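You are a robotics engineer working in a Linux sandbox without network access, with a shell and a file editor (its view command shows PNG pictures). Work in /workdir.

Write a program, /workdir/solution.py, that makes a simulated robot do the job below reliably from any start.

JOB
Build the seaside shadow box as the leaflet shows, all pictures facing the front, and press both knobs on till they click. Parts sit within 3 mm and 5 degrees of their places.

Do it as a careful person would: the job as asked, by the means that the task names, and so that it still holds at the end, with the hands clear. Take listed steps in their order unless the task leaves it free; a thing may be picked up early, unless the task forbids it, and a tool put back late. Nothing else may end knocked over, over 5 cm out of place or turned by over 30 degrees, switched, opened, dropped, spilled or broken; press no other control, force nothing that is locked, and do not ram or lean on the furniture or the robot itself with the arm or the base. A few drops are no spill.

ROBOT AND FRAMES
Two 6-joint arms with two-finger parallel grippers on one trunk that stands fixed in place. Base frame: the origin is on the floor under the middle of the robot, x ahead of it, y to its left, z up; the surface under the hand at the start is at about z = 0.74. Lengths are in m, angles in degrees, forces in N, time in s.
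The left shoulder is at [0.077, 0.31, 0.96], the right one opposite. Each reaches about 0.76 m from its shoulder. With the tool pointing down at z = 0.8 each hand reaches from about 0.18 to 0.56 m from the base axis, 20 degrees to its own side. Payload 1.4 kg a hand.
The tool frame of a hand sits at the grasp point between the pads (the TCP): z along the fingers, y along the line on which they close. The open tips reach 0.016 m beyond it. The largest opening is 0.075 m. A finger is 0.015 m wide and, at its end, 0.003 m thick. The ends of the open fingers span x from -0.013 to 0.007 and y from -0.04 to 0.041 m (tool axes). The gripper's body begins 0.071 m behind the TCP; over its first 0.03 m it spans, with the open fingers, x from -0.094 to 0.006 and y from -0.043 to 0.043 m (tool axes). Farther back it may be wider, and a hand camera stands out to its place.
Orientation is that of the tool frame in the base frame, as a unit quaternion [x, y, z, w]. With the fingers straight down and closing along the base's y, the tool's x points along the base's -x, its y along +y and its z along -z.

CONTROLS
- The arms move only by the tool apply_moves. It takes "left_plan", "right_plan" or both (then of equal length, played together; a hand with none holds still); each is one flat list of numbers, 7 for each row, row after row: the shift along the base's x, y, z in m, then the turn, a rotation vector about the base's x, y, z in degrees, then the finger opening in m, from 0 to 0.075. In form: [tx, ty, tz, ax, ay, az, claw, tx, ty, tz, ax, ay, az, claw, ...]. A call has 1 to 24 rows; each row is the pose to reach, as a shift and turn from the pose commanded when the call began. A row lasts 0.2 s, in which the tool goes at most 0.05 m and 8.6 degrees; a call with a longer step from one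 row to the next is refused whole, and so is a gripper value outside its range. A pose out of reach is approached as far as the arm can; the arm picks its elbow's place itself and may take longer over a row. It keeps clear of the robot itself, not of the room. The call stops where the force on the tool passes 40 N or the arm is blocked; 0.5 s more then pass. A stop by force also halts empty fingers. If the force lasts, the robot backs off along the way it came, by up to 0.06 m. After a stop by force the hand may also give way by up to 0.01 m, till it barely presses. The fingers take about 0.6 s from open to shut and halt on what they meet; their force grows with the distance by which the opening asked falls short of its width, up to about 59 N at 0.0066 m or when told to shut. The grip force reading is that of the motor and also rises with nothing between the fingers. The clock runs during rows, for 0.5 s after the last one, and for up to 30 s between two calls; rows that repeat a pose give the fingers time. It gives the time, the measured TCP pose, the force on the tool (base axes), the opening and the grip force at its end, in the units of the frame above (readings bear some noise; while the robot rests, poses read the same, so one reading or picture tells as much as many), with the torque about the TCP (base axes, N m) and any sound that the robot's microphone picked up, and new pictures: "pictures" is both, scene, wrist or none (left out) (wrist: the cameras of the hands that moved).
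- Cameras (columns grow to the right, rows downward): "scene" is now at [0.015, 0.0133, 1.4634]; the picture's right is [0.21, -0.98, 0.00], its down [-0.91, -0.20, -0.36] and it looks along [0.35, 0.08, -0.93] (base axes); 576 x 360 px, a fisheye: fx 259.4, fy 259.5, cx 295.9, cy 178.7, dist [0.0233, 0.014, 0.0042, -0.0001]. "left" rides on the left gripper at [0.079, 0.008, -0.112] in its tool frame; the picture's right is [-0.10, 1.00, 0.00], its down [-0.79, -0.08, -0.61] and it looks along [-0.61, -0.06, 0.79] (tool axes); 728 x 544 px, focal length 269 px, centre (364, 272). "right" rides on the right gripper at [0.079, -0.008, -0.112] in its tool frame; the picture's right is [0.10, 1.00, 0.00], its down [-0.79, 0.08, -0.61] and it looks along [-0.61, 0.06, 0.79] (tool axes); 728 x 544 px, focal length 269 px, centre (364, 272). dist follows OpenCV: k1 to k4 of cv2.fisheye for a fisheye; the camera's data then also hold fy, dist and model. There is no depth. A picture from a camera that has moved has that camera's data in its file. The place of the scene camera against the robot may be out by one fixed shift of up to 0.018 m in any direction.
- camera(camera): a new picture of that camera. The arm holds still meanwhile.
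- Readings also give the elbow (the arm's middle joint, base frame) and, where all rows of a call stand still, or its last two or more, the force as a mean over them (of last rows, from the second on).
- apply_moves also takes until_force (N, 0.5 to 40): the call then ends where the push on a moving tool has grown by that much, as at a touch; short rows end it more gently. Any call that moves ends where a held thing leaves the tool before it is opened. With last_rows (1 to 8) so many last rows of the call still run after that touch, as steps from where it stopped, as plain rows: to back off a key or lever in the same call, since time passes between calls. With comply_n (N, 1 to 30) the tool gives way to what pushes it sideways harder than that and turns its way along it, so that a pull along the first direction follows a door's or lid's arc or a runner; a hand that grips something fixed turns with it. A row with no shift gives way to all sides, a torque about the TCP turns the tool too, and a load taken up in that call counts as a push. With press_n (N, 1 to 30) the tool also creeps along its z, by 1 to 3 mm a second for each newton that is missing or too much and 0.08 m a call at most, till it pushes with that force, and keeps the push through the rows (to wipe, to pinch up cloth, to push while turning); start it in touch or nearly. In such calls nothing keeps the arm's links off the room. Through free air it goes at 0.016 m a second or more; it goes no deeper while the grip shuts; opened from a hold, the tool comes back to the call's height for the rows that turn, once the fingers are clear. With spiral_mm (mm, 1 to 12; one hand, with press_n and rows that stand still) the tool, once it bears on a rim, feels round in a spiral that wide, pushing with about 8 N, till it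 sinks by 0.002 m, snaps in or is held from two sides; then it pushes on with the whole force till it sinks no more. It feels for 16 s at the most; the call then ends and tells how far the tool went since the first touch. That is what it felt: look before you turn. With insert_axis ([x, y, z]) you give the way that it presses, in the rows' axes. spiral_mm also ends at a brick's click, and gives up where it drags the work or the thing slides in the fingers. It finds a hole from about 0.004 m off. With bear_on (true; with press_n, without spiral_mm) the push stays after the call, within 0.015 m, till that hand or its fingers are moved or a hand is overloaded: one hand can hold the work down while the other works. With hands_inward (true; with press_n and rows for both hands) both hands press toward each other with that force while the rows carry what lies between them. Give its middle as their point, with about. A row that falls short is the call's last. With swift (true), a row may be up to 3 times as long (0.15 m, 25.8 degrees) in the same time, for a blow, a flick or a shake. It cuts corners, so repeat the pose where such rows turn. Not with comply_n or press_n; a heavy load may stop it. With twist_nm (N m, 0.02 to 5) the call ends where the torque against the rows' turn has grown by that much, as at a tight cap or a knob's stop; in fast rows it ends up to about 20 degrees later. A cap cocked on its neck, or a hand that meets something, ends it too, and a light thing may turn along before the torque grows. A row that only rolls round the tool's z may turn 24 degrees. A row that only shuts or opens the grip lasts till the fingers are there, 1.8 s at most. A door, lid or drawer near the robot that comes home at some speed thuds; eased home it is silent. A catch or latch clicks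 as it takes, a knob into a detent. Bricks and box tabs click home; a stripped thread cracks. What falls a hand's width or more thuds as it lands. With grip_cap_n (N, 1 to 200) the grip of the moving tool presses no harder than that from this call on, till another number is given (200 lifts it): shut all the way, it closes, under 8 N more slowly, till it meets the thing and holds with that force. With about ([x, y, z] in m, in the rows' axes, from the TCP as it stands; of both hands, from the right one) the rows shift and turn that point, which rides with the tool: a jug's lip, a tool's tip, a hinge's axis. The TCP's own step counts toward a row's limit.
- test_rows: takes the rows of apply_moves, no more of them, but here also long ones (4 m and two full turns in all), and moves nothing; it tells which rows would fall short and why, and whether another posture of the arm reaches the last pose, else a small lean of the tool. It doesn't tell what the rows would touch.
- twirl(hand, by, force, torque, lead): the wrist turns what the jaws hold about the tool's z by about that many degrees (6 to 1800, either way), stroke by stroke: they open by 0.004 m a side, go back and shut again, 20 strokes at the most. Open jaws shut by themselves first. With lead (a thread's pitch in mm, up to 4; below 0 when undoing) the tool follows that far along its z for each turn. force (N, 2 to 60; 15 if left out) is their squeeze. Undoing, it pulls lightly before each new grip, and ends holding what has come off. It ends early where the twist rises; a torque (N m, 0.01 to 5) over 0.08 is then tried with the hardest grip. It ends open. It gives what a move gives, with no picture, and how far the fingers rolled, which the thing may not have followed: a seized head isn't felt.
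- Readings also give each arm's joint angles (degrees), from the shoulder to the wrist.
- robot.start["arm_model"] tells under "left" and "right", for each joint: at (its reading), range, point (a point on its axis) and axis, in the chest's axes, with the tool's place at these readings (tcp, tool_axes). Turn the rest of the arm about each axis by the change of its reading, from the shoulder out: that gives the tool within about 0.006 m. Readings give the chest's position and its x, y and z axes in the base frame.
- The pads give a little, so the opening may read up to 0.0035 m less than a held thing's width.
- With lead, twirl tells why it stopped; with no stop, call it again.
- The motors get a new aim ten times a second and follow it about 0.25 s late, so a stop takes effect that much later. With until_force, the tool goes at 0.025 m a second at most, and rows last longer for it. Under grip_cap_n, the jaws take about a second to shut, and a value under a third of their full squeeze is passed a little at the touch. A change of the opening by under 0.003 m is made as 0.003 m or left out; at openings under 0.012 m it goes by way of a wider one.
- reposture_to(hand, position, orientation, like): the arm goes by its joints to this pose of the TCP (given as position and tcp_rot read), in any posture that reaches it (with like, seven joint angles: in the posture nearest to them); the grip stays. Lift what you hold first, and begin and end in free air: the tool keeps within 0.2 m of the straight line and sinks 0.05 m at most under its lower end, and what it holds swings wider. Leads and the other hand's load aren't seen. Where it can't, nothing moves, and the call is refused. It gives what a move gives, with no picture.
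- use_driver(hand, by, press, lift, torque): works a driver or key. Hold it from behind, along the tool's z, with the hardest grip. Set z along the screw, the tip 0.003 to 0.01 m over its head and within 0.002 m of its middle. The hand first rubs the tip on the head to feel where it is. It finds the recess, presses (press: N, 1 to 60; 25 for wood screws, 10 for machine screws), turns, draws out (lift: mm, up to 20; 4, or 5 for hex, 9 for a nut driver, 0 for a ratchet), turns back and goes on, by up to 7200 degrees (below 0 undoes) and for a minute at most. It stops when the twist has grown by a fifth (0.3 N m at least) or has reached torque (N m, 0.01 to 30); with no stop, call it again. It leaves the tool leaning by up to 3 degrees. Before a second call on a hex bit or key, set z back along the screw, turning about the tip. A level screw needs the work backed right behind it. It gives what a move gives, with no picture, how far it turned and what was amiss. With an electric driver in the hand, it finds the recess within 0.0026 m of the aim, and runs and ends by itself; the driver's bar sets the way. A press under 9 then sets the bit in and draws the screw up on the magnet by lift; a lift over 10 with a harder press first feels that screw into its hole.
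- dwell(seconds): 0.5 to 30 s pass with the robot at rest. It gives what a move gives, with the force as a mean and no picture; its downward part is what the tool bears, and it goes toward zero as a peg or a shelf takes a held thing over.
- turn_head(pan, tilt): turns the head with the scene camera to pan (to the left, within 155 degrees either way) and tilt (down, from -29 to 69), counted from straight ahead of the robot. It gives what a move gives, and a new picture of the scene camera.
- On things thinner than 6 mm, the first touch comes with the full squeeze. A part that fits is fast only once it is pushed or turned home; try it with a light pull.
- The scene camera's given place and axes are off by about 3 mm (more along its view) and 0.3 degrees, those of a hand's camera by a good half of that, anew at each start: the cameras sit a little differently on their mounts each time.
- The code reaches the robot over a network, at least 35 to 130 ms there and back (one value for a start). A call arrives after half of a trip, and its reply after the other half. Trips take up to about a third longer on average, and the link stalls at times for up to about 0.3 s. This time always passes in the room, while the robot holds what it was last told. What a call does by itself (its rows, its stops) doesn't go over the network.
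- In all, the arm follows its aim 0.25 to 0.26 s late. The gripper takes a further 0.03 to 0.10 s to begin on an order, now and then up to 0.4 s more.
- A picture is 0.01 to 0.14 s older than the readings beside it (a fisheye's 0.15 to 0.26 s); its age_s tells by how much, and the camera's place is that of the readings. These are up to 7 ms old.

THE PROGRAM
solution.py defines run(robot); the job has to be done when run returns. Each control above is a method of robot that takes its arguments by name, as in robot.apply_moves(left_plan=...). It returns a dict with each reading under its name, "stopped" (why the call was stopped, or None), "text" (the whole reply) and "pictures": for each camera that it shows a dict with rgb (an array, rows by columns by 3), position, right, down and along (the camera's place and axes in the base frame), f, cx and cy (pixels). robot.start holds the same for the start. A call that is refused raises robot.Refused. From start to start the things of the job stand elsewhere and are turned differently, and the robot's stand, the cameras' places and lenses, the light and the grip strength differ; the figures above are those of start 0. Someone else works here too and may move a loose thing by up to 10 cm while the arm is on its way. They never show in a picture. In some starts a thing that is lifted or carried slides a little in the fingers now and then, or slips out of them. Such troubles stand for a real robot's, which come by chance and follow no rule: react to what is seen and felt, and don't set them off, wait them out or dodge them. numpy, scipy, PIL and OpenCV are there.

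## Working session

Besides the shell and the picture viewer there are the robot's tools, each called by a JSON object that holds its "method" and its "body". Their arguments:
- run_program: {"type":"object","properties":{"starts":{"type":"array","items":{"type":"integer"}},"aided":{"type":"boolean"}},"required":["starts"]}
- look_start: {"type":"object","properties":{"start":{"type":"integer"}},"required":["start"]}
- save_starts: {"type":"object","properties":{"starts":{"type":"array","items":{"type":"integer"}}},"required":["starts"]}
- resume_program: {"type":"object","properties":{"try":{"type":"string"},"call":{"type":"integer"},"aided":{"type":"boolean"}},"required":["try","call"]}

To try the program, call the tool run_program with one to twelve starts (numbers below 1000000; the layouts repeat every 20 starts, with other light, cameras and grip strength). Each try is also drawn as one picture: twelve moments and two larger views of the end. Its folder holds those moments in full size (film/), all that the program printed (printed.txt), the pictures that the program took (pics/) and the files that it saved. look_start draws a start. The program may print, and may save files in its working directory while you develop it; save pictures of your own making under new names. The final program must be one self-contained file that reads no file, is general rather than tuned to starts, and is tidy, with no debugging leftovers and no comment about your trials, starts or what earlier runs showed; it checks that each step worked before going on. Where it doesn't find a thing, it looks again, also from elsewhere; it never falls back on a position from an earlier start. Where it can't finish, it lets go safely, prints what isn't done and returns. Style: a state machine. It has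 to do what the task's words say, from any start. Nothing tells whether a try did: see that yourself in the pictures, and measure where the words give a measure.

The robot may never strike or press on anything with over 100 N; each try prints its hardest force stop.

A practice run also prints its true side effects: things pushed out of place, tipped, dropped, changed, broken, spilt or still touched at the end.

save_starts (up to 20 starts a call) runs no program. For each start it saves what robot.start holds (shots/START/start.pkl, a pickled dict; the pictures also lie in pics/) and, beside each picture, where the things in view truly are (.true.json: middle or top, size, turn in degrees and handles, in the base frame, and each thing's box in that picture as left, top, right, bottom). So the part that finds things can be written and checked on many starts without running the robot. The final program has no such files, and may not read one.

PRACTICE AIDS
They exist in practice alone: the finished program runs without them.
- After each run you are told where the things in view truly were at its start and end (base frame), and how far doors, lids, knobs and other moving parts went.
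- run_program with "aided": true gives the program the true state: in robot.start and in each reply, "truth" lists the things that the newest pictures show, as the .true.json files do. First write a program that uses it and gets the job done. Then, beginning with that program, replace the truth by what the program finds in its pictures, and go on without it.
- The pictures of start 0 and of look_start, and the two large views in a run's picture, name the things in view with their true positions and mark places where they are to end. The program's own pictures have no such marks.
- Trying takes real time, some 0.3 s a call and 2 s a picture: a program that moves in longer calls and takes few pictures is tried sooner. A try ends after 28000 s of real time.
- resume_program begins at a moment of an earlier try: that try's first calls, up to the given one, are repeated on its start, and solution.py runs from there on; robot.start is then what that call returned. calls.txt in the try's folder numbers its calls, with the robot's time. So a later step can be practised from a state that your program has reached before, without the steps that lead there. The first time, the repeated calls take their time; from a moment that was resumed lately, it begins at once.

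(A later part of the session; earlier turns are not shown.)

```bash
cd /workdir && awk '/STATE carry pane/,0' runs/024_start17/log.txt | head -135 | cut -c1-200
```

```text
 432 1287 STATE carry pane 
 432 1287   reach right (0.302 -0.040 0.966) NO WAY
 435 1304   reach left (0.186 0.480 0.990) (1.8 -1.3 -1.7)(-0.0 0.5 0.1) q (-56 -2 104 78 90 -1) off (-0.0 0.3 -0.1 -0.1 0.3 0.3) w27.9
 437 1315   reach right (0.302 -0.040 0.966) (0.6 -1.9 0.2)(-0.4 -0.1 -0.3) q (48 16 89 62 87 -16) off (-0.0 0.0 0.1 -1.2 -0.7 3.6) w3.1
 438 1317   look#114R box  500:0.90:0.91 d2.9 (-2.5 -2.1 1.1)(-0.5 0.4 0.1) err(4 -4 0) y0.4 t0/0 
 440 1326   reach left (0.202 0.080 0.918) (0.2 0.6 -2.4)(0.3 0.0 0.0) q (45 -21 140 40 86 82) off (-0.0 0.3 -0.1 -0.1 0.3 0.3) w27.9
 441 1328   look#115L box  500:0.97:0.96 d3.2 (5.2 -1.1 -0.3)(-0.3 -0.6 -0.5) err(4 -4 0) y0.4 t0/0 
 441 1328     spot pane 500:0.42 d9.6 (-1.7 0.2 7.4)(0.3 0.9 -0.0) err(4 -5 13) y0.6 t1/1 => (0.1 -0.7 135.6)(0.5 0.4 0.2)
 441 1328 STATE insert pane in hand (-2.9 0.0 -7.9)(0.3 -1.0 -0.0) eyes 2
 442 1331   settle 1 (-0.0 -0.9 -9.6)(0.5 0.4 -0.2) -> (-0.1 -1.3 1.9)(-0.2 -0.0 -0.3)
 443 1334   glide (0.6 0.3 -0.9)(-0.0 -0.3 0.2) w3.1 F(0.1 -0.5 1.5) T(-0.05 0.00 0.05)
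 443 1334   settle 0 (1.0 0.2 -1.9)(-0.0 -0.3 0.2) -> (1.0 0.2 -1.9)(-0.0 -0.3 0.2)
 444 1335   look#116L box  500:0.91:0.88 d0.2 (0.0 0.0 -0.0)(-0.0 -0.0 0.0) err(4 -4 0) y0.4 t0/0 
 444 1336     spot pane 500:0.38 d1.5 (0.0 0.0 0.0)(0.0 0.0 0.0) err(4 -6 12) y0.3 t0/0 => (1.0 0.3 97.9)(-0.0 -0.3 -0.2)
 445 1338   look#117R box  500:0.87:0.90 d1.5 (0.5 0.5 -0.3)(-0.1 -0.0 -0.2) err(4 -4 0) y0.4 t0/0 
 445 1338     spot pane 0:0.00 d1.3 (0.0 0.0 0.0)(0.0 0.0 0.0) err(4 -5 12) y0.4 t0/0 => (0.2 0.0 97.8)(0.1 -0.3 -0.0)
 447 1341   settle 2 (0.1 -0.1 -2.8)(0.1 -0.3 0.0) -> (0.6 -0.2 -0.5)(0.1 -0.5 -0.1)
 448 1343    down (0.4 -0.4 87.7)(0.1 -0.3 0.1) F(0.2 0.6 -1.0) T(-0.01 0.03 -0.03)
 449 1353    push (2, 0.6) (1.9 0.1 81.9)(-0.1 -0.6 0.2) F(-1.2 -1.3 -0.7) T(0.08 -0.05 -0.03)
 450 1355    down (1.0 -0.2 68.3)(-0.1 0.3 -0.2) F(2.2 1.4 0.0) T(0.00 0.06 0.01)
 451 1357    down (1.3 -0.3 53.0)(-0.3 -1.0 -0.1) F(-0.8 0.9 0.2) T(-0.03 0.01 -0.02)
 452 1359    down (0.3 -0.4 38.7)(-0.1 0.1 -0.0) F(0.4 1.6 -0.5) T(-0.03 0.02 -0.01)
 453 1361    down (1.2 -0.9 25.4)(-0.4 -0.9 0.2) F(-0.7 -0.1 1.0) T(-0.04 0.02 -0.05)
 454 1363    down (0.6 -0.6 13.4)(-0.1 0.3 -0.0) F(1.0 2.7 2.9) T(-0.16 0.12 0.06)
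 455 1365    down (0.6 -0.9 13.0)(-0.2 0.3 0.2) F(-1.6 -1.6 3.8) T(-0.21 0.11 -0.04)
 456 1368    push (3, 0.0) (0.9 -1.1 12.5)(-0.2 -0.2 0.1) F(-1.2 -0.5 3.2) T(0.10 -0.10 -0.03)
 457 1377    push (5, 1.0) (1.0 -1.3 12.3)(-0.2 -0.2 0.1) F(-0.8 -0.7 5.7) T(0.07 -0.01 -0.03)
 458 1387    push (8, 1.5) (1.3 -1.2 12.1)(-0.2 -0.2 0.1) F(-0.5 -0.5 8.2) T(0.09 -0.03 -0.01)
 459 1397    push (11, 1.5) (1.5 -1.3 11.9)(-0.2 -0.2 0.1) F(-0.5 0.1 11.5) T(0.08 -0.05 0.02)
 460 1401    relax (0.3 -1.0 12.9)(-0.2 0.0 0.1) F(-1.1 0.2 -0.8) T(0.04 -0.06 -0.02)
 460 1401   lowered (0, 0) h12.9
 461 1402   look#118L box  500:0.90:0.83 d1.0 (-0.3 0.2 -0.0)(0.0 -0.0 0.1) err(4 -4 0) y0.5 t0/0 BAD:wave 144:0.30
 461 1403     spot pane 500:0.39 d2.1 (0.0 0.0 0.0)(0.0 0.0 0.0) err(3 -4 12) y0.5 t0/0 => (0.5 -1.2 12.9)(-0.3 0.0 -0.0)
 462 1405   look#119R box  500:0.86:0.87 d2.3 (-0.3 -1.1 0.5)(-0.2 0.0 -0.0) err(4 -4 0) y0.5 t0/0 
 462 1405     spot pane 0:0.00 d3.8 (0.0 0.0 0.0)(0.0 0.0 0.0) err(4 -4 12) y0.5 t0/0 => (0.5 0.1 12.6)(-0.1 -0.0 0.0)
 463 1407    down (0.7 -0.2 11.8)(-0.1 -0.0 0.0) F(-1.8 -1.8 2.8) T(-0.03 0.01 -0.01)
 464 1411    push (3, 0.0) (1.1 -0.5 11.8)(-0.3 -0.2 0.1) F(-0.6 -0.2 3.9) T(0.13 -0.12 -0.02)
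 465 1418    push (5, 1.0) (1.4 -0.9 11.8)(-0.1 -0.3 0.1) F(-0.7 -0.5 6.2) T(-0.01 -0.01 0.02)
 466 1426    push (8, 1.5) (1.4 -1.1 11.5)(-0.2 -0.2 0.1) F(-0.3 -0.4 8.8) T(0.12 -0.06 0.04)
 467 1435    push (11, 1.5) (1.8 -1.0 11.3)(-0.2 -0.3 0.1) F(-0.1 -0.2 12.1) T(0.03 -0.02 0.02)
 468 1438    relax (0.4 -0.5 12.7)(-0.2 -0.1 0.0) F(-1.7 -0.1 0.0) T(0.05 -0.06 0.00)
 468 1438   lowered (0, 0) h12.7
 469 1440   look#120L box  500:0.89:0.83 d1.0 (-0.1 0.1 -0.0)(0.0 -0.0 0.1) err(4 -4 0) y0.5 t0/0 BAD:wave 151:0.26
 469 1440     spot pane 500:0.32 d2.3 (0.0 0.0 0.0)(0.0 0.0 0.0) err(4 -4 13) y0.5 t0/0 => (0.5 -0.6 12.7)(-0.2 -0.1 -0.0)
 470 1442   look#121R box  500:0.85:0.87 d0.9 (0.2 0.0 0.1)(-0.0 -0.0 -0.1) err(4 -4 0) y0.5 t0/0 BAD:lighthouse 500:0.39
 470 1442     spot pane 0:0.00 d5.2 (0.0 0.0 0.0)(0.0 0.0 0.0) err(4 -4 13) y0.5 t0/0 => (0.1 0.1 12.6)(-0.2 -0.0 0.0)
 471 1445    down (0.4 -0.4 12.1)(-0.2 -0.1 0.1) F(-0.8 -1.0 5.0) T(-0.09 0.04 0.01)
 472 1448    push (3, 0.0) (0.8 -0.9 12.2)(-0.1 -0.1 0.1) F(1.5 1.7 5.6) T(-0.15 0.12 0.02)
 473 1456    push (5, 1.0) (1.0 -0.9 11.9)(-0.1 -0.3 0.1) F(-0.2 -0.0 5.2) T(0.01 0.00 0.03)
 474 1465    push (8, 1.5) (1.1 -1.3 11.6)(-0.2 -0.2 0.2) F(-0.9 -0.8 8.4) T(0.08 -0.01 0.00)
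 475 1474    push (11, 1.5) (1.7 -0.9 11.4)(-0.2 -0.3 0.1) F(0.6 0.6 12.4) T(0.11 -0.04 0.06)
 476 1478    relax (0.3 -0.7 12.5)(-0.2 -0.1 0.1) F(-0.2 -1.2 1.0) T(0.10 -0.08 -0.01)
 476 1478   lowered (0, 1.2) h12.5
 477 1479   look#122L box  500:0.89:0.83 d1.0 (-0.1 0.1 -0.0)(0.0 0.0 0.0) err(4 -4 0) y0.5 t0/0 BAD:wave 146:0.28,pier 93:0.40
 477 1479     spot pane 500:0.36 d2.8 (0.0 0.0 0.0)(0.0 0.0 0.0) err(4 -4 12) y0.6 t0/0 => (0.3 -0.8 12.5)(-0.2 -0.1 0.0)
 478 1481   look#123R box  500:0.83:0.87 d0.9 (-0.0 -0.3 0.0)(-0.0 0.0 -0.0) err(4 -4 0) y0.5 t0/0 
 478 1481     spot pane 0:0.00 d6.4 (0.0 0.0 0.0)(0.0 0.0 0.0) err(4 -4 13) y0.5 t0/0 => (-0.0 0.0 12.7)(-0.2 -0.0 0.0)
 479 1483    down (0.3 -0.3 12.0)(-0.2 -0.1 0.1) F(-0.7 -1.0 4.4) T(-0.02 0.05 0.02)
 480 1486    push (3, 0.0) (0.8 -0.2 12.0)(-0.1 -0.1 0.1) F(0.1 0.6 4.6) T(-0.05 0.03 0.04)
 481 1495    push (5, 1.0) (1.2 -0.6 11.9)(-0.1 -0.3 0.0) F(0.2 0.4 5.9) T(0.02 0.01 0.00)
 482 1504    push (8, 1.5) (1.4 -0.6 11.7)(-0.2 -0.2 0.1) F(-0.7 -0.0 9.2) T(0.07 -0.03 -0.04)
 483 1512    push (11, 1.5) (1.8 -0.8 11.4)(-0.1 -0.4 0.1) F(-0.1 0.1 11.9) T(0.08 -0.01 0.03)
 484 1515    relax (0.2 -0.4 12.5)(-0.2 -0.1 0.1) F(-0.6 0.0 0.1) T(0.08 -0.08 0.01)
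 484 1515   lowered (0, -1.2) h12.5
 485 1516   look#124L box  500:0.89:0.83 d1.0 (-0.0 0.1 -0.0)(0.0 -0.0 0.0) err(4 -4 0) y0.5 t0/0 BAD:wave 150:0.28,pier 94:0.40
 485 1516     spot pane 500:0.62 d3.1 (-3.1 -9.8 -0.6)(-9.2 2.7 2.4) err(1 -2 11) y2.7 t10/0 => (-2.9 -10.4 12.0)(-9.4 2.7 2.5)
 486 1518   look#125R box  500:0.84:0.88 d0.8 (-0.2 -0.3 -0.2)(-0.1 0.0 -0.0) err(4 -4 0) y0.5 t0/0 
 486 1518     spot pane 0:0.00 d1.3 (0.0 0.0 0.0)(0.0 0.0 0.0) err(2 -1 11) y2.6 t10/0 => (-3.4 -9.8 11.8)(-9.4 2.7 2.4)
 487 1527   glide (1.0 -0.6 0.3)(-0.1 0.2 -0.1) w3.1 F(-0.1 -0.1 -1.8) T(0.00 -0.01 0.02)
 490 1533   settle 3 (-2.3 -10.6 -4.9)(-9.6 2.6 -2.5) -> (-2.3 -9.3 -4.1)(-1.5 1.2 -0.9)
 491 1534   look#126L box  500:0.95:0.94 d0.2 (0.0 0.0 0.0)(-0.0 -0.0 0.0) err(4 -4 0) y0.5 t0/0 
 491 1534     spot pane 500:0.30 d2.2 (0.0 0.0 0.0)(0.0 0.0 0.0) err(3 -3 11) y2.4 t2/7 => (-2.6 -9.0 100.1)(-1.4 1.2 0.9)
 492 1536   look#127R box  500:0.84:0.91 d2.2 (1.3 3.0 0.7)(0.1 -0.0 -0.3) err(4 -4 0) y0.5 t0/0 
 492 1536     spot pane 0:0.00 d1.3 (0.0 0.0 0.0)(0.0 0.0 0.0) err(2 -1 11) y2.6 t2/7 => (-3.8 -11.5 100.1)(-1.6 1.2 1.1)
 498 1547   settle 6 (-5.4 -11.9 -5.0)(-1.6 1.2 -1.1) -> (-6.1 -6.0 -1.4)(-1.4 0.6 -0.3)
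 499 1549    down (-4.8 -4.9 92.2)(-1.1 1.2 0.1) F(-0.4 3.2 3.4) T(0.37 0.12 0.19)
 500 1558    push (2, 0.6) (-4.4 -4.9 91.1)(-1.0 1.2 0.1) F(-0.3 2.7 4.0) T(0.33 0.09 0.11)
 501 1567    push (2, 1.3) (-4.3 -4.7 90.6)(-1.0 1.2 0.1) F(0.2 3.0 3.9) T(0.37 0.09 0.12)
 502 1577    push (3, 2.0) (-3.8 -4.3 89.9)(-1.0 1.0 0.0) F(-1.0 1.4 3.8) T(0.30 0.07 0.14)
 504 1588    push (4, 2.4) (-2.9 -4.3 89.2)(-1.1 0.8 -0.1) F(-1.5 0.8 3.8) T(0.38 0.14 0.11)
 505 1595    push (2, 0.6) (-3.7 -4.1 89.2)(-1.1 1.0 -0.1) F(0.6 3.1 5.0) T(0.40 0.22 0.10)
 506 1604    push (2, 1.3) (-3.5 -3.8 89.1)(-1.0 1.0 -0.1) F(0.1 2.6 4.5) T(0.36 0.19 0.08)
 507 1614    push (3, 2.0) (-3.2 -3.8 88.5)(-1.1 0.9 -0.2) F(-1.2 0.8 4.7) T(0.38 0.17 0.13)
 509 1626    push (4, 2.4) (-2.8 -3.6 87.9)(-1.1 0.8 -0.3) F(-1.4 0.6 4.9) T(0.38 0.20 0.10)
 510 1628    relax (-3.9 -3.5 88.7)(-1.2 1.1 -0.4) F(-0.4 1.1 1.8) T(0.34 0.21 0.10)
 510 1628   lowered (2, 0) h88.7
 511 1629   look#128L box  500:0.96:0.93 d1.0 (0.3 4.9 0.0)(-0.0 0.0 -2.3) err(4 -3 0) y0.1 t0/0 
 511 1629     spot pane 500:0.36 d2.7 (0.0 0.0 0.0)(0.0 0.0 0.0) err(2 -1 11) y2.1 t2/7 => (-1.5 -8.5 88.6)(-1.3 1.1 2.0)
 512 1631   look#129R box  500:0.83:0.91 d1.5 (-0.1 0.8 0.2)(-0.0 0.0 -0.1) err(4 -3 0) y0.0 t0/0 
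 512 1631     spot pane 0:0.00 d3.6 (0.0 0.0 0.0)(0.0 0.0 0.0) err(2 -1 10) y2.1 t1/7 => (-2.0 -8.7 88.6)(-1.2 1.0 2.1)
 513 1634   glide (5.4 1.4 7.7)(-0.2 -1.2 0.4) w3.4 F(-1.9 -0.1 -3.1) T(0.32 0.16 0.08)
 516 1640   settle 3 (5.2 -7.6 5.4)(-1.4 -0.2 -1.7) -> (5.5 -6.1 3.9)(-1.4 -1.1 -0.2)
 517 1642   look#130L box  500:0.08:0.34/500:0.93:0.72 d0.2 (12.5 2.6 3.2)(0.4 -2.0 -1.6) err(8 7 -3) y2.0 t0/2 BAD:panel board 500:0.38,top frame 500:0.13
 518 1646   wait
 519 1648   look#131L box  500:0.22:0.42/500:0.91:0.71 d0.3 (12.7 2.8 0.1)(0.1 -0.0 -1.9) err(9 9 0) y2.0 t0/0 BAD:cutout board 500:0.26,panel board 500:0.11,top frame 500:0.38
 519 1648     spot pane 500:0.13 d2.9 (0.0 0.0 0.0)(0.0 0.0 0.0) err(3 2 10) y2.2 t2/8 => (5.4 -6.1 92.1)(-1.5 -1.0 0.2)
 520 1652   look#132R box  500:0.11:0.21/500:0.85:0.82 d1.0 (12.0 3.0 0.4)(-0.0 0.2 -1.9) err(9 9 0) y2.0 t0/0 BAD:cutout board 500:0.08
 520 1652     spot pane 0:0.00 d3.6 (0.0 0.0 0.0)(0.0 0.0 0.0) err(5 11 10) y4.1 t2/8 => (-2.6 -9.0 92.4)(-1.3 -1.6 2.0)
 522 1658   settle 2 (-2.4 -9.3 3.7)(-1.3 -1.6 -2.0) -> (1.8 -1.8 2.3)(-0.7 0.1 0.9)
 523 1659   look#133L box  500:0.15:0.13/500:0.89:0.57 d0.2 (3.9 7.8 1.8)(0.1 1.2 -3.1) err(6 17 -1) y5.0 t0/1 BAD:cutout board 500:0.00,panel board 500:0.06,top frame 500:0.08
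 524 1663   wait
 525 1665   look#134L box  500:0.18:0.14/500:0.88:0.58 d0.3 (4.0 7.8 1.5)(0.0 1.0 -3.1) err(6 17 -1) y5.0 t0/1 BAD:cutout board 500:0.00,panel board 500:0.06,top frame 500:0.09
 525 1665     spot pane 500:0.17 d2.9 (0.0 0.0 0.0)(0.0 0.0 0.0) err(4 9 11) y4.2 t1/8 => (1.8 -1.6 93.7)(-0.7 0.1 -0.9)
 526 1669   look#135R box  500:0.13:0.15/500:0.84:0.74 d1.1 (5.6 7.8 1.5)(0.0 0.9 -3.1) err(5 17 -1) y5.0 t0/1 BAD:cutout board 500:0.02,big wheel 500:0.21
 527 1674   wait
 528 1675   look#136R box  500:0.12:0.15/500:0.82:0.74 d1.1 (5.7 8.0 1.3)(0.0 0.7 -3.2) err(5 17 -1) y5.0 t0/1 BAD:cutout board 500:0.02,big wheel 500:0.19
 528 1675     spot pane 0:0.00 d3.6 (0.0 0.0 0.0)(0.0 0.0 0.0) err(-0 17 9) y7.4 t1/8 => (-2.3 -9.5 92.9)(-0.7 -0.5 2.3)
 529 1679   settle 1 (-2.0 -9.8 3.2)(-0.7 -0.5 -2.3) -> (1.6 0.9 1.7)(-0.1 -0.4 0.6)
 530 1680   look#137L box  500:0.21:0.07/500:0.86:0.55 d0.2 (3.7 9.3 0.5)(-0.1 0.4 -2.4) err(1 26 -2) y8.0 t0/1 BAD:cutout board 500:0.01,panel board 500:0.07,big wheel 382:0.38,top frame 500:0.07
 530 1681     spot pane 500:0.17 d2.8 (0.0 0.0 0.0)(0.0 0.0 0.0) err(1 15 9) y7.4 t0/9 => (1.7 1.0 94.3)(-0.1 -0.4 -0.6)
 531 1684   look#138R box  500:0.08:0.11/500:0.84:0.74 d1.0 (6.0 11.0 0.5)(-0.1 0.6 -2.9) err(1 26 -2) y8.0 t0/1 BAD:cutout board 500:0.12,big wheel 500:0.22
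 532 1688   wait
 533 1690   look#139R box  500:0.09:0.12/500:0.84:0.75 d1.0 (6.3 11.2 0.6)(-0.1 0.3 -3.0) err(-0 26 -1) y8.0 t0/1 BAD:cutout board 500:0.12,big wheel 500:0.20
 533 1690     spot pane 0:0.00 d3.6 (0.0 0.0 0.0)(0.0 0.0 0.0) err(-7 24 9) y10.4 t1/9 => (-2.2 -9.7 94.1)(-0.0 -0.7 2.3)
 539 1703   settle 6 (0.1 -10.0 0.9)(0.0 -0.7 -2.3) -> (1.9 1.1 1.4)(-0.4 -0.0 0.0)
 540 1705    down (-0.3 0.5 91.4)(-0.5 -0.1 0.1) F(-3.4 -0.5 0.7) T(0.11 0.07 -0.02)
 541 1714    push (2, 0.6) (0.1 -0.1 91.1)(-0.2 -0.2 0.0) F(-0.3 0.8 1.1) T(0.13 0.11 0.05)
 542 1723    push (2, 1.3) (0.2 0.6 90.9)(0.0 -0.2 -0.1) F(-0.9 0.3 1.6) T(0.14 0.07 0.00)
 543 1733    push (3, 2.0) (-0.0 0.7 90.4)(0.1 -0.3 -0.2) F(-0.6 0.7 3.1) T(0.15 0.04 0.04)
 545 1743    push (4, 2.4) (0.1 0.9 89.7)(0.1 -0.3 -0.2) F(0.2 1.5 3.9) T(0.21 0.02 0.00)
 546 1746    relax (-0.2 1.3 90.3)(0.1 -0.1 -0.2) F(-0.2 1.7 0.1) T(0.17 0.12 -0.01)
 546 1746   lowered (-2, 0) h90.3
 547 1748   look#140L box  500:0.80:0.52 d1.0 (1.6 6.2 -0.3)(0.2 -0.2 -0.8) err(-1 28 0) y8.4 t0/0 BAD:cutout board 500:0.01,panel board 500:0.07,right side panel 129:0.22,top frame 500:0.09
 547 1748     spot pane 500:0.20 d3.7 (0.0 0.0 0.0)(0.0 0.0 0.0) err(-5 21 8) y8.8 t0/9 => (-0.8 -4.2 90.3)(0.1 -0.1 0.4)
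 548 1752   look#141R box  500:0.34:0.25/500:0.85:0.69 d1.6 (4.8 6.2 -1.3)(0.0 -1.0 -2.0) err(-1 28 0) y8.4 t0/0 BAD:cutout board 500:0.07,pier 500:0.30,big wheel 500:0.22
 548 1752     spot pane 0:0.00 d4.9 (0.0 0.0 0.0)(0.0 0.0 0.0) err(-9 24 10) y10.8 t1/9 => (-2.3 -10.0 92.0)(0.2 0.9 2.4)
 548 1752 TROUBLE the pane does not go in
 548 1752 STATE recover pane 
 549 1755   jaws 27.9 (0.1 0.6 0.1)(-0.1 -0.1 -0.0) F(0.3 -0.3 0.2) T(0.02 0.03 0.03)
 550 1758   jaws 3.1 (0.8 0.2 -0.0)(-0.1 0.0 0.0) F(-0.2 1.1 -0.3) T(0.18 0.13 0.01)
 551 1764   glide (14.8 5.6 6.4)(0.3 -3.1 1.7) w3.1 F(-1.1 0.6 -3.7) T(-0.10 0.25 -0.07)
 551 1764 STATE survey pane 
 553 1779   reach left (0.186 0.480 0.990) (-7.7 19.6 9.2)(-0.3 -2.4 6.3) q (-50 3 102 78 90 -2) off (0.0 0.3 -0.1 -0.1 0.7 0.4) w27.9
 555 1797   reach right (0.186 -0.480 0.990) (8.2 27.1 -4.7)(3.0 0.9 6.6) q (-59 -6 107 79 94 -1) off (0.0 0.1 -0.0 -1.1 -0.7 3.6) w3.1
 556 1803   seek box True (0.398 -0.222 0.740) 172 err(10 -5 -11) y-0.3 t0/6
```

```bash
cd /workdir && wc -l src/*.py && cat src/00_head.py src/60_arm.py
```

```text
     9 src/00_head.py
    90 src/10_geometry.py
    68 src/15_chain.py
   167 src/20_render.py
   204 src/30_track.py
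   267 src/40_parts.py
   137 src/50_belief.py
   200 src/55_view.py
   282 src/60_arm.py
   173 src/65_kit.py
   335 src/70_plan.py
    74 src/72_fitting.py
   249 src/75_crew.py
   360 src/80_job.py
  2615 total
"""Builds the seaside shadow box with two soft arms, guided by the hand cameras."""
import contextlib
import itertools
import operator

import cv2
import numpy as np
from scipy.spatial.transform import Rotation

# ---------------------------------------------------------------------------
# Moving an arm
# ---------------------------------------------------------------------------
class Trouble(Exception):
    """A step did not work out."""


class Obstacles:
    """The bounding boxes of some (mesh, pose) items."""
    FAR = 0.04

    def __init__(self, items):
        solids = [(inverse(T @ middle), half) for mesh, T in items for middle, half in mesh.solids]
        self.frames = np.array([frame for frame, _ in solids]).reshape(-1, 4, 4)
        self.halves = np.array([half for _, half in solids]).reshape(-1, 3)

    def distances(self, points, chosen=slice(None)):
        frames = self.frames[chosen]
        beyond = np.abs(points @ frames[:, :3, :3].transpose(0, 2, 1) + frames[:, None, :3, 3]) - self.halves[chosen, None]
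        return np.linalg.norm(np.maximum(beyond, 0), axis=2) + np.minimum(beyond.max(2), 0)

    def clearance(self, T, probes):
        """The least gap, up to FAR, between the boxes and balls (x, y, z, radius) given in the frame T."""
        points = apply(T, probes[:, :3])
        low, high = points.min(0), points.max(0)
        frames = self.frames
        middles = -(frames[:, None, :3, 3] @ frames[:, :3, :3])[:, 0]
        extents = (self.halves[:, None] @ np.abs(frames[:, :3, :3]))[:, 0] + self.FAR + probes[:, 3].max()
        near = ((middles + extents > low) & (middles - extents < high)).all(1)
        return min((self.distances(points, near) - probes[:, 3]).min(initial=self.FAR), self.FAR)


class Arm:
    """One arm. All poses that it is given are true ones, as the belief has them."""
    OFFSETS = np.radians([0.5, 0.6, 0.6, 3, 2.5, 3.5])
    SLACK = sigmas(1.2, 0.35)
    FRICTION = np.array([0.13, 0.5, 0.2, 0.15, 0.24, 0.18])
    SCATTER, LEAST_STEP = np.radians([0.1, 0.14, 0.18, 0.16, 0.12, 0.13]), 0.06
    STIFFNESS = np.radians([80, 80, 80, 11, 10, 10])

    def __init__(self, robot, belief, side):
        self.robot, self.belief, self.side, self.chain = robot, belief, side, Chain(robot.start, side)
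        self.outward = 1 if side == "left" else -1
        self.berth = shift(0.186, 0.48 * self.outward, 0.99) @ turn("z", 55 * self.outward) @ DOWN
        self.shoulder = belief.add(Thing("shoulder", None, None, np.eye(4)), sigmas(25, 0.05))
        self.joints = belief.add(Joints(self.chain, self.shoulder), self.OFFSETS)
        self.tool = belief.add(Thing("hand", None, self.joints, np.eye(4)), self.SLACK)
        # Whatever the joints' offsets, the position reads about right on the table ahead of the shoulder.
        self.joints.read(shift(0.38, 0.31 * self.outward, 0.8) @ DOWN)
        belief.tell(belief.slopes(self.joints)[:3], np.zeros(3), np.full(3, 2.5 * MM))
        self.clicks = 0
        self.note(robot.start)
        self.mount = inverse(self.joints.reading) @ camera_pose(robot.start["pictures"][side])
        self.lens = hand_picture(robot.start["pictures"][side]).lens
        self.camera = belief.add(Thing("camera", None, self.tool, self.mount), sigmas(1.5, 0.2))
        self.command, self.opening = self.joints.reading, self.width
        self.friction, self.sag = self.FRICTION, np.zeros(6)

    def pose(self):
        return self.tool.pose()

    def items(self):
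        return hand_items(self.pose(), self.width)

    def fingers(self):
        return Mesh().add(FINGER, shift(y=self.width / 2)).add(FINGER, MIRROR @ shift(y=self.width / 2))

    def links(self):
        """The forearm and the wrist, as rough bars."""
        bars, places = [], apply(self.shoulder.local, self.joints.places)
        for a, b in zip(places[1:5], places[2:6]):
            length = np.linalg.norm(b - a)
            axis = np.cross((0, 0, 1), b - a)
            lean = rotation(axis / (np.linalg.norm(axis) + 1e-9) * np.arccos((b - a)[2] / length))
            bars.append((Mesh().block((-42, 42), (-42, 42), (-30, length / MM + 30), CHARCOAL), pose(a, lean)))
        return bars

    def balls(self, angles):
        """Balls (x, y, z, radius) that outline the arm from the elbow on, at these joint readings."""
        places = apply(self.shoulder.local, self.chain.forward(angles + self.joints.offsets)[1])
        spine, hand = np.vstack([np.linspace(places[2], places[3], 7), places[4:]]), hand_probes(self.opening)
        hand = np.vstack([hand[hand[:, 3] == 0][::5], hand[hand[:, 3] > 0]])
        return np.vstack([np.c_[spine, np.full(len(spine), 0.05)],
                          np.c_[apply(self.place(angles), hand[:, :3]), hand[:, 3]]])

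    def holds(self, thickness):
        return self.opening == 0 and thickness - 3.6 * MM < self.width < thickness + 1.5 * MM

    def note(self, reply):
        """Takes in the readings of a reply. What was known of the arm's give fades as it moves."""
        side = self.side
        reading = pose(reply[side + "_position"], Rotation.from_quat(reply[side + "_tcp_rot"]).as_matrix())
        distance, angle = gap(reading, self.joints.reading)
        travel = distance / 0.25 + angle / 60
        share = np.exp(-travel)
        self.tool.local = nudge(share * step_of(self.tool.local))
        self.belief.fade(self.tool, share, self.SLACK)
        self.belief.loosen(self.joints, self.OFFSETS * 0.03 * np.sqrt(travel))
        self.joints.read(reading)
        self.width = reply[side + "_width"]
        self.clicks += any(sound in reply["text"] for sound in ("snap", "click"))

    def solve(self, poses):
        """Joint readings at which the tool truly has these poses, and the degrees to spare."""
        return self.chain.solve(inverse(self.shoulder.local) @ poses @ inverse(self.tool.local), self.joints.offsets)

    def place(self, angles):
        """The tool's true pose at these joint readings."""
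        return self.shoulder.local @ self.chain.forward(angles + self.joints.offsets)[0] @ self.tool.local

    def send(self, commands, opening=None, rest=1, pace=0.03, **options):
        """Plays commanded poses, with rows put between them as needed, and holds the last one for some rows."""
        self.opening = self.opening if opening is None else opening
        rows = []
        for a, b in zip([self.command, *commands], commands):
            count = max(1, int(np.ceil(max(np.divide(gap(a, b), (pace, 6))))))
            rows += [blend(a, b, (k + 1) / count) for k in range(count)]
        rows += [rows[-1] if rows else self.command] * rest
        for first in range(0, len(rows), 22):
            chunk, origin = rows[first:first + 22], self.command
            plan = [[*(T[:3, 3] - origin[:3, 3]), *np.degrees(rotation_vector(T[:3, :3] @ origin[:3, :3].T)), self.opening]
                    for T in chunk]
            reply = self.robot.apply_moves(**{self.side + "_plan": np.ravel(plan).tolist()}, **options)
            self.note(reply)
            self.command = chunk[-1]
            if reply["stopped"] or "out of reach" in reply["text"]:
                self.wait()
                self.command = self.aim(self.joints.angles)
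                raise Trouble(f"the {self.side} arm was stopped: {reply['stopped'] or 'out of reach'}")

    def eased(self, path):
        """A path of joint readings with more put between them where the elbow, nearly straight, has to go slowly."""
        rows = []
        for a, b in zip([self.joints.angles, *path], path):
            rate = np.interp(min(a[2], b[2]), (30, 55), (2, 6))
            rows += list(np.linspace(a, b, 2 + int(abs(b[2] - a[2]) / rate))[1:])
        return rows

    def drive(self, path, free=True, lead=0.0, **options):
        """Goes through joint readings, commanding each joint ahead by a lead and by what its friction holds back.

        A joint that is to stay is commanded to the middle of its friction band. In free air, the
        error that remains tells how wide the bands are and where they lie.
        """
        reached, ways, commands = self.joints.angles, np.zeros(6), []
        for angles in self.eased(path):
            moving = np.abs(angles - reached) > self.LEAST_STEP
            ways = np.where(moving, np.sign(angles - reached), ways)
            reached = np.where(moving, angles, reached)
            commands.append(self.aim(reached + lead + ways * self.friction))
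        self.send(commands, **options)
        if free:
            short = np.clip(reached - self.joints.angles, -1, 1)
            self.sag = np.clip(self.sag + 0.3 * short * ((ways != 0) | (np.abs(short) > 0.3)), -2.5, 2.5)
            self.friction = np.clip(self.friction + 0.1 * np.clip(short, -0.4, 0.4) * ways,
                                    0.5 * self.FRICTION, 2 * self.FRICTION)

    def aim(self, angles):
        """The pose to command for these joint angles, given how the joints sag."""
        return self.chain.forward(np.clip(angles + self.sag, *(self.chain.limits + (0.5, -0.5)).T))[0]

    def lead(self, points, forces):
        """The degrees by which the soft joints are deflected when the hand exerts forces at points (base frame)."""
        here = self.pose()
        force, torque = np.sum(forces, 0), np.cross(np.subtract(points, here[:3, 3]), forces).sum(0)
        return self.joints.slopes.T @ np.r_[force @ here[:3, :3], torque @ here[:3, :3]] / self.STIFFNESS

    def glide(self, poses, pace=0.01, **options):
        """Goes straight from pose to pose."""
        path = []
        for a, b in zip([self.pose(), *poses], poses):
            count = max(1, int(np.ceil(max(np.divide(gap(a, b), (pace, 4))))))
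            path += [blend(a, b, (k + 1) / count) for k in range(count)]
        self.drive(self.solve(path)[0], **options)

    def rise(self, height, **options):
        self.glide([shift(z=height) @ self.pose()], **options)

    def error(self, goal, point):
        """The step that would bring a point of the tool to the goal, and that point's step for a radian of each joint.

        Both are given in level axes: along the fingers' faces, across them, and up.
        """
        here, along = self.pose(), np.cross(goal[:3, 1], (0, 0, 1))
        along /= np.linalg.norm(along)
        axes = np.array([along, np.cross((0, 0, 1), along), (0, 0, 1)])
        step = np.r_[axes @ (apply(goal, point) - apply(here, point)), axes @ rotation_vector(goal[:3, :3] @ here[:3, :3].T)]
        return step, adjoint(inverse(pose(apply(here, point), axes.T)) @ self.joints.pose()) @ self.joints.slopes

    def step_to(self, goal, point, tolerance, **options):
        """One small move toward the goal. As each joint that moves adds some scatter, only the useful ones do."""
        step, slopes = self.error(goal, point)
        step, slopes, best = step / tolerance, slopes / tolerance[:, None], (np.inf, None)
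        for used in list(itertools.product((0, 1), repeat=6))[1:]:
            change = np.linalg.lstsq(slopes * used, step, rcond=None)[0]
            change *= np.degrees(np.abs(change)) > self.LEAST_STEP
            scatter = (slopes * self.SCATTER * (change != 0)) ** 2
            cost = ((step - slopes @ change) ** 2).sum() + 0.5 * scatter.sum() + 1e3 * (not change.any())
            best = min(best, (cost, np.degrees(change)), key=by_first)
        self.drive([self.joints.angles + best[1]], **options)

    def settle(self, goal, point, tolerance, tries=8, **options):
        """Corrects the arm until a point of the tool is within a tolerance of where it would be at the goal."""
        for _ in range(tries):
            if (np.abs(self.error(goal, point)[0]) < tolerance).all():
                return
            self.step_to(goal, point, tolerance, **options)

    def push(self, goal, point, newtons, sway=0.0):
        """Presses a point of the tool straight down, by deflecting the joints from where they would be at a goal.

        With sway, a level force meanwhile winds outward to that many newtons, which works a caught part loose.
        """
        turns = np.linspace(0, 2, 15)[:15 * (sway > 0)]
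        winding = sway * (0.4 + 0.3 * turns) * np.exp(2j * np.pi * turns)
        angles, commands = self.solve(goal)[0], []
        for level in (0, 0, *winding, 0):
            lead = self.lead([apply(self.pose(), point)], [(level.real, level.imag, -newtons)])
            commands.append(self.aim(angles + lead + np.clip(lead, -self.friction, self.friction)))
        self.send(commands, rest=2, pace=0.015 if sway else 0.008)

    def tow(self, track, held, sole):
        """Slides a gripped thing along a track. The joints lead by what the friction under its sole takes."""
        newtons = 3.5
        for first in range(0, len(track) - 1, 4):
            leg = track[first:first + 5]
            feet, ways = apply(leg[0], sole), apply(leg[-1], sole) - apply(leg[0], sole)
            unit = self.lead(feet, ways / (np.linalg.norm(ways, axis=1)[:, None] + 0.3 * MM) / len(sole))
            goals = [shift(z=-2 * MM) @ T @ held for T in leg[1:]]
            self.glide(goals, pace=0.004, free=False, lead=newtons * unit)
            short, torques = self.solve(goals[-1])[0] - self.joints.angles, unit * self.STIFFNESS
            newtons = np.clip(newtons + 0.6 * short @ torques / (unit @ torques + 0.05), 1, 8)
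        self.relax()

    def relax(self):
        """Stops pushing: the joints are commanded to where they are."""
        self.drive([self.joints.angles], free=False, pace=0.008)

    def wait(self):
        self.note(self.robot.dwell(seconds=1.0))

    def jaws(self, opening):
        self.send([], opening, rest=4)

    def exits(self, end, obstacles, probes, room):
        """Clear ways up and in from a pose, each as its cost, its joint readings and the gap at its far end."""
        inward = (self.chain.points[0] - end[:3, 3]) * (1, 1, 0)
        inward /= np.linalg.norm(inward)
        needed, found = min(obstacles.clearance(end, probes) - 1.5 * MM, room), []
        for lift, pull, power in itertools.product((0, 0.03, 0.06, 0.1, 0.15), (0, 0.04, 0.09), (2, 0.7)):
            if power < 1 and not (lift and pull):
                continue
            shares = np.linspace(0, 1, 2 + int((lift + pull) / 0.015))
            steps = np.outer(shares ** power, inward * pull) + np.outer(shares, (0, 0, lift))
            path, spare = self.solve([shift(*step) @ end for step in steps])
            path = np.clip(path, *(self.chain.limits + (1, -1)).T)
            gaps = [obstacles.clearance(self.place(angles), probes) for angles in path]
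            if min(gaps) >= needed:
                stretch = np.maximum(np.minimum(spare[0], (14, 3)) - spare.min(), 0) @ (0.012, 0.06)
                cost = lift + 1.3 * pull + 10 * max(room - gaps[-1], 0) + stretch
                found.append((cost, list(path), gaps[-1] - 1.5 * MM))
        return found

    def routes(self, goal, obstacles, probes, room=0.022):
        """Clear ways to the goal, as joint readings, the shortest first. A way may rise and draw in at either end."""
        def crossing(a, b, gaps):
            ends = self.place(a), self.place(b)
            distance, angle = gap(*ends)
            path = np.linspace(a, b, 2 + int(max(distance / 0.02, angle / 5, np.abs(b - a).max() / 5)))
            for T in map(self.place, path):
                needed = min(room, *(near + 0.1 * gap(T, end)[0] for near, end in zip(gaps, ends)))
                if obstacles.clearance(T, probes) < needed:
                    return None
            return list(path)

        pairs = itertools.product(*(self.exits(end, obstacles, probes, room) for end in (self.pose(), goal)))
        for (_, first, near), (_, last, far) in sorted(pairs, key=lambda pair: pair[0][0] + pair[1][0]):
            middle = crossing(first[-1], last[-1], (near, far))
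            if middle:
                yield first[1:] + middle + last[::-1]
```

```bash
cd /workdir && cat src/72_fitting.py
```

```text
# ---------------------------------------------------------------------------
# Lowering a held part into a slot or onto pins
# ---------------------------------------------------------------------------
class Fitting:
    """A held part's way down to a seat on a base. It meets the base at the height entry and starts at hover."""
    # Presses, each as newtons down and newtons of sway, for a part that is caught at the mouth or farther in.
    AT_MOUTH = ((2, 0.6), (2, 1.3), (3, 2.0), (4, 2.4))
    INSIDE = (None, (3, 0.0), (5, 1.0), (8, 1.5), (11, 1.5))
    MOUTH, GIVE = 4.5 * MM, 0.25 * MM

    def __init__(self, arm, part, base, seat, entry, hover):
        self.arm, self.part, self.base, self.seat, self.entry, self.hover = arm, part, base, seat, entry, hover

    def aim(self, height, offset=(0, 0)):
        """The tool's pose that holds the part that high above the seat, and so many mm beside it."""
        return shift(z=height) @ self.base.pose() @ self.seat @ at(*offset) @ inverse(self.part.local)

    def foot(self):
        return self.part.local[:3, 3]

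    def errors(self):
        """How far each corner of the part's sole is from its place."""
        return apply(inverse(self.base.pose() @ self.seat) @ self.part.pose(), self.part.sole) - self.part.sole

    def height(self):
        return self.errors()[:, 2].mean()

    def astray(self):
        return np.abs(self.errors()[:, :2]).max()

    def engaged(self):
        return self.errors()[:, 2].max() < self.entry - self.MOUTH and self.astray() < 3.5 * MM

    def seated(self):
        return self.height() < 2 * MM and self.astray() < 3.5 * MM

    def approach(self):
        """Brings the part to just above the mouth, from below or from above."""
        arm, near = self.arm, self.entry + 6 * MM
        if self.height() < near:
            arm.rise(near - self.errors()[:, 2].min(), pace=0.005)
        else:
            arm.settle(self.aim(self.hover), self.foot(), sigmas((2, 2, 6), 1.5), 3)
            arm.glide([self.aim(near)], pace=0.006)

    def enter(self, offset):
        """Lines the part up finely and sets it into the mouth."""
        self.arm.settle(self.aim(self.entry + 4 * MM, offset), self.foot(), self.part.tolerance, 6)
        self.arm.step_to(self.aim(self.entry - 3 * MM, offset), self.foot(), self.part.tolerance, free=False)

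    def lower(self, offset):
        """Lowers the part step by step. Where it catches it is pressed, gently at first, and worked about."""
        lowest, stalls = self.height(), 0
        while lowest > 0.5 * MM and self.astray() < 5 * MM:
            inside = lowest < self.entry - self.MOUTH
            presses = self.INSIDE[:2 if lowest < 2.5 * MM else None] if inside else self.AT_MOUTH
            if stalls >= len(presses):
                break
            if presses[stalls]:
                self.arm.push(self.aim(lowest, (0, 0) if inside else offset), self.foot(), *presses[stalls])
                reached = self.height() + self.GIVE * presses[stalls][0]
            else:
                goal = self.aim(lowest - (0.015 if lowest > 0.018 else 0.006))
                self.arm.step_to(goal, self.foot(), self.part.tolerance * (1, 1, 0.4, 1, 1, 1), free=False)
                reached = self.height()
            lowest, stalls = (reached, 0) if reached < lowest - 1.5 * MM else (lowest, stalls + 1)
        self.arm.relax()

    def square(self):
        """Stands a seated plate upright in the play of its socket, by turning it about its foot."""
        beside = self.part.pose()[:3, 3] - (self.base.pose() @ self.seat)[:3, 3]
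        self.arm.settle(shift(*beside) @ self.aim(0), self.foot(), sigmas(3, (1.5, 3, 3)), 3, free=False)
```

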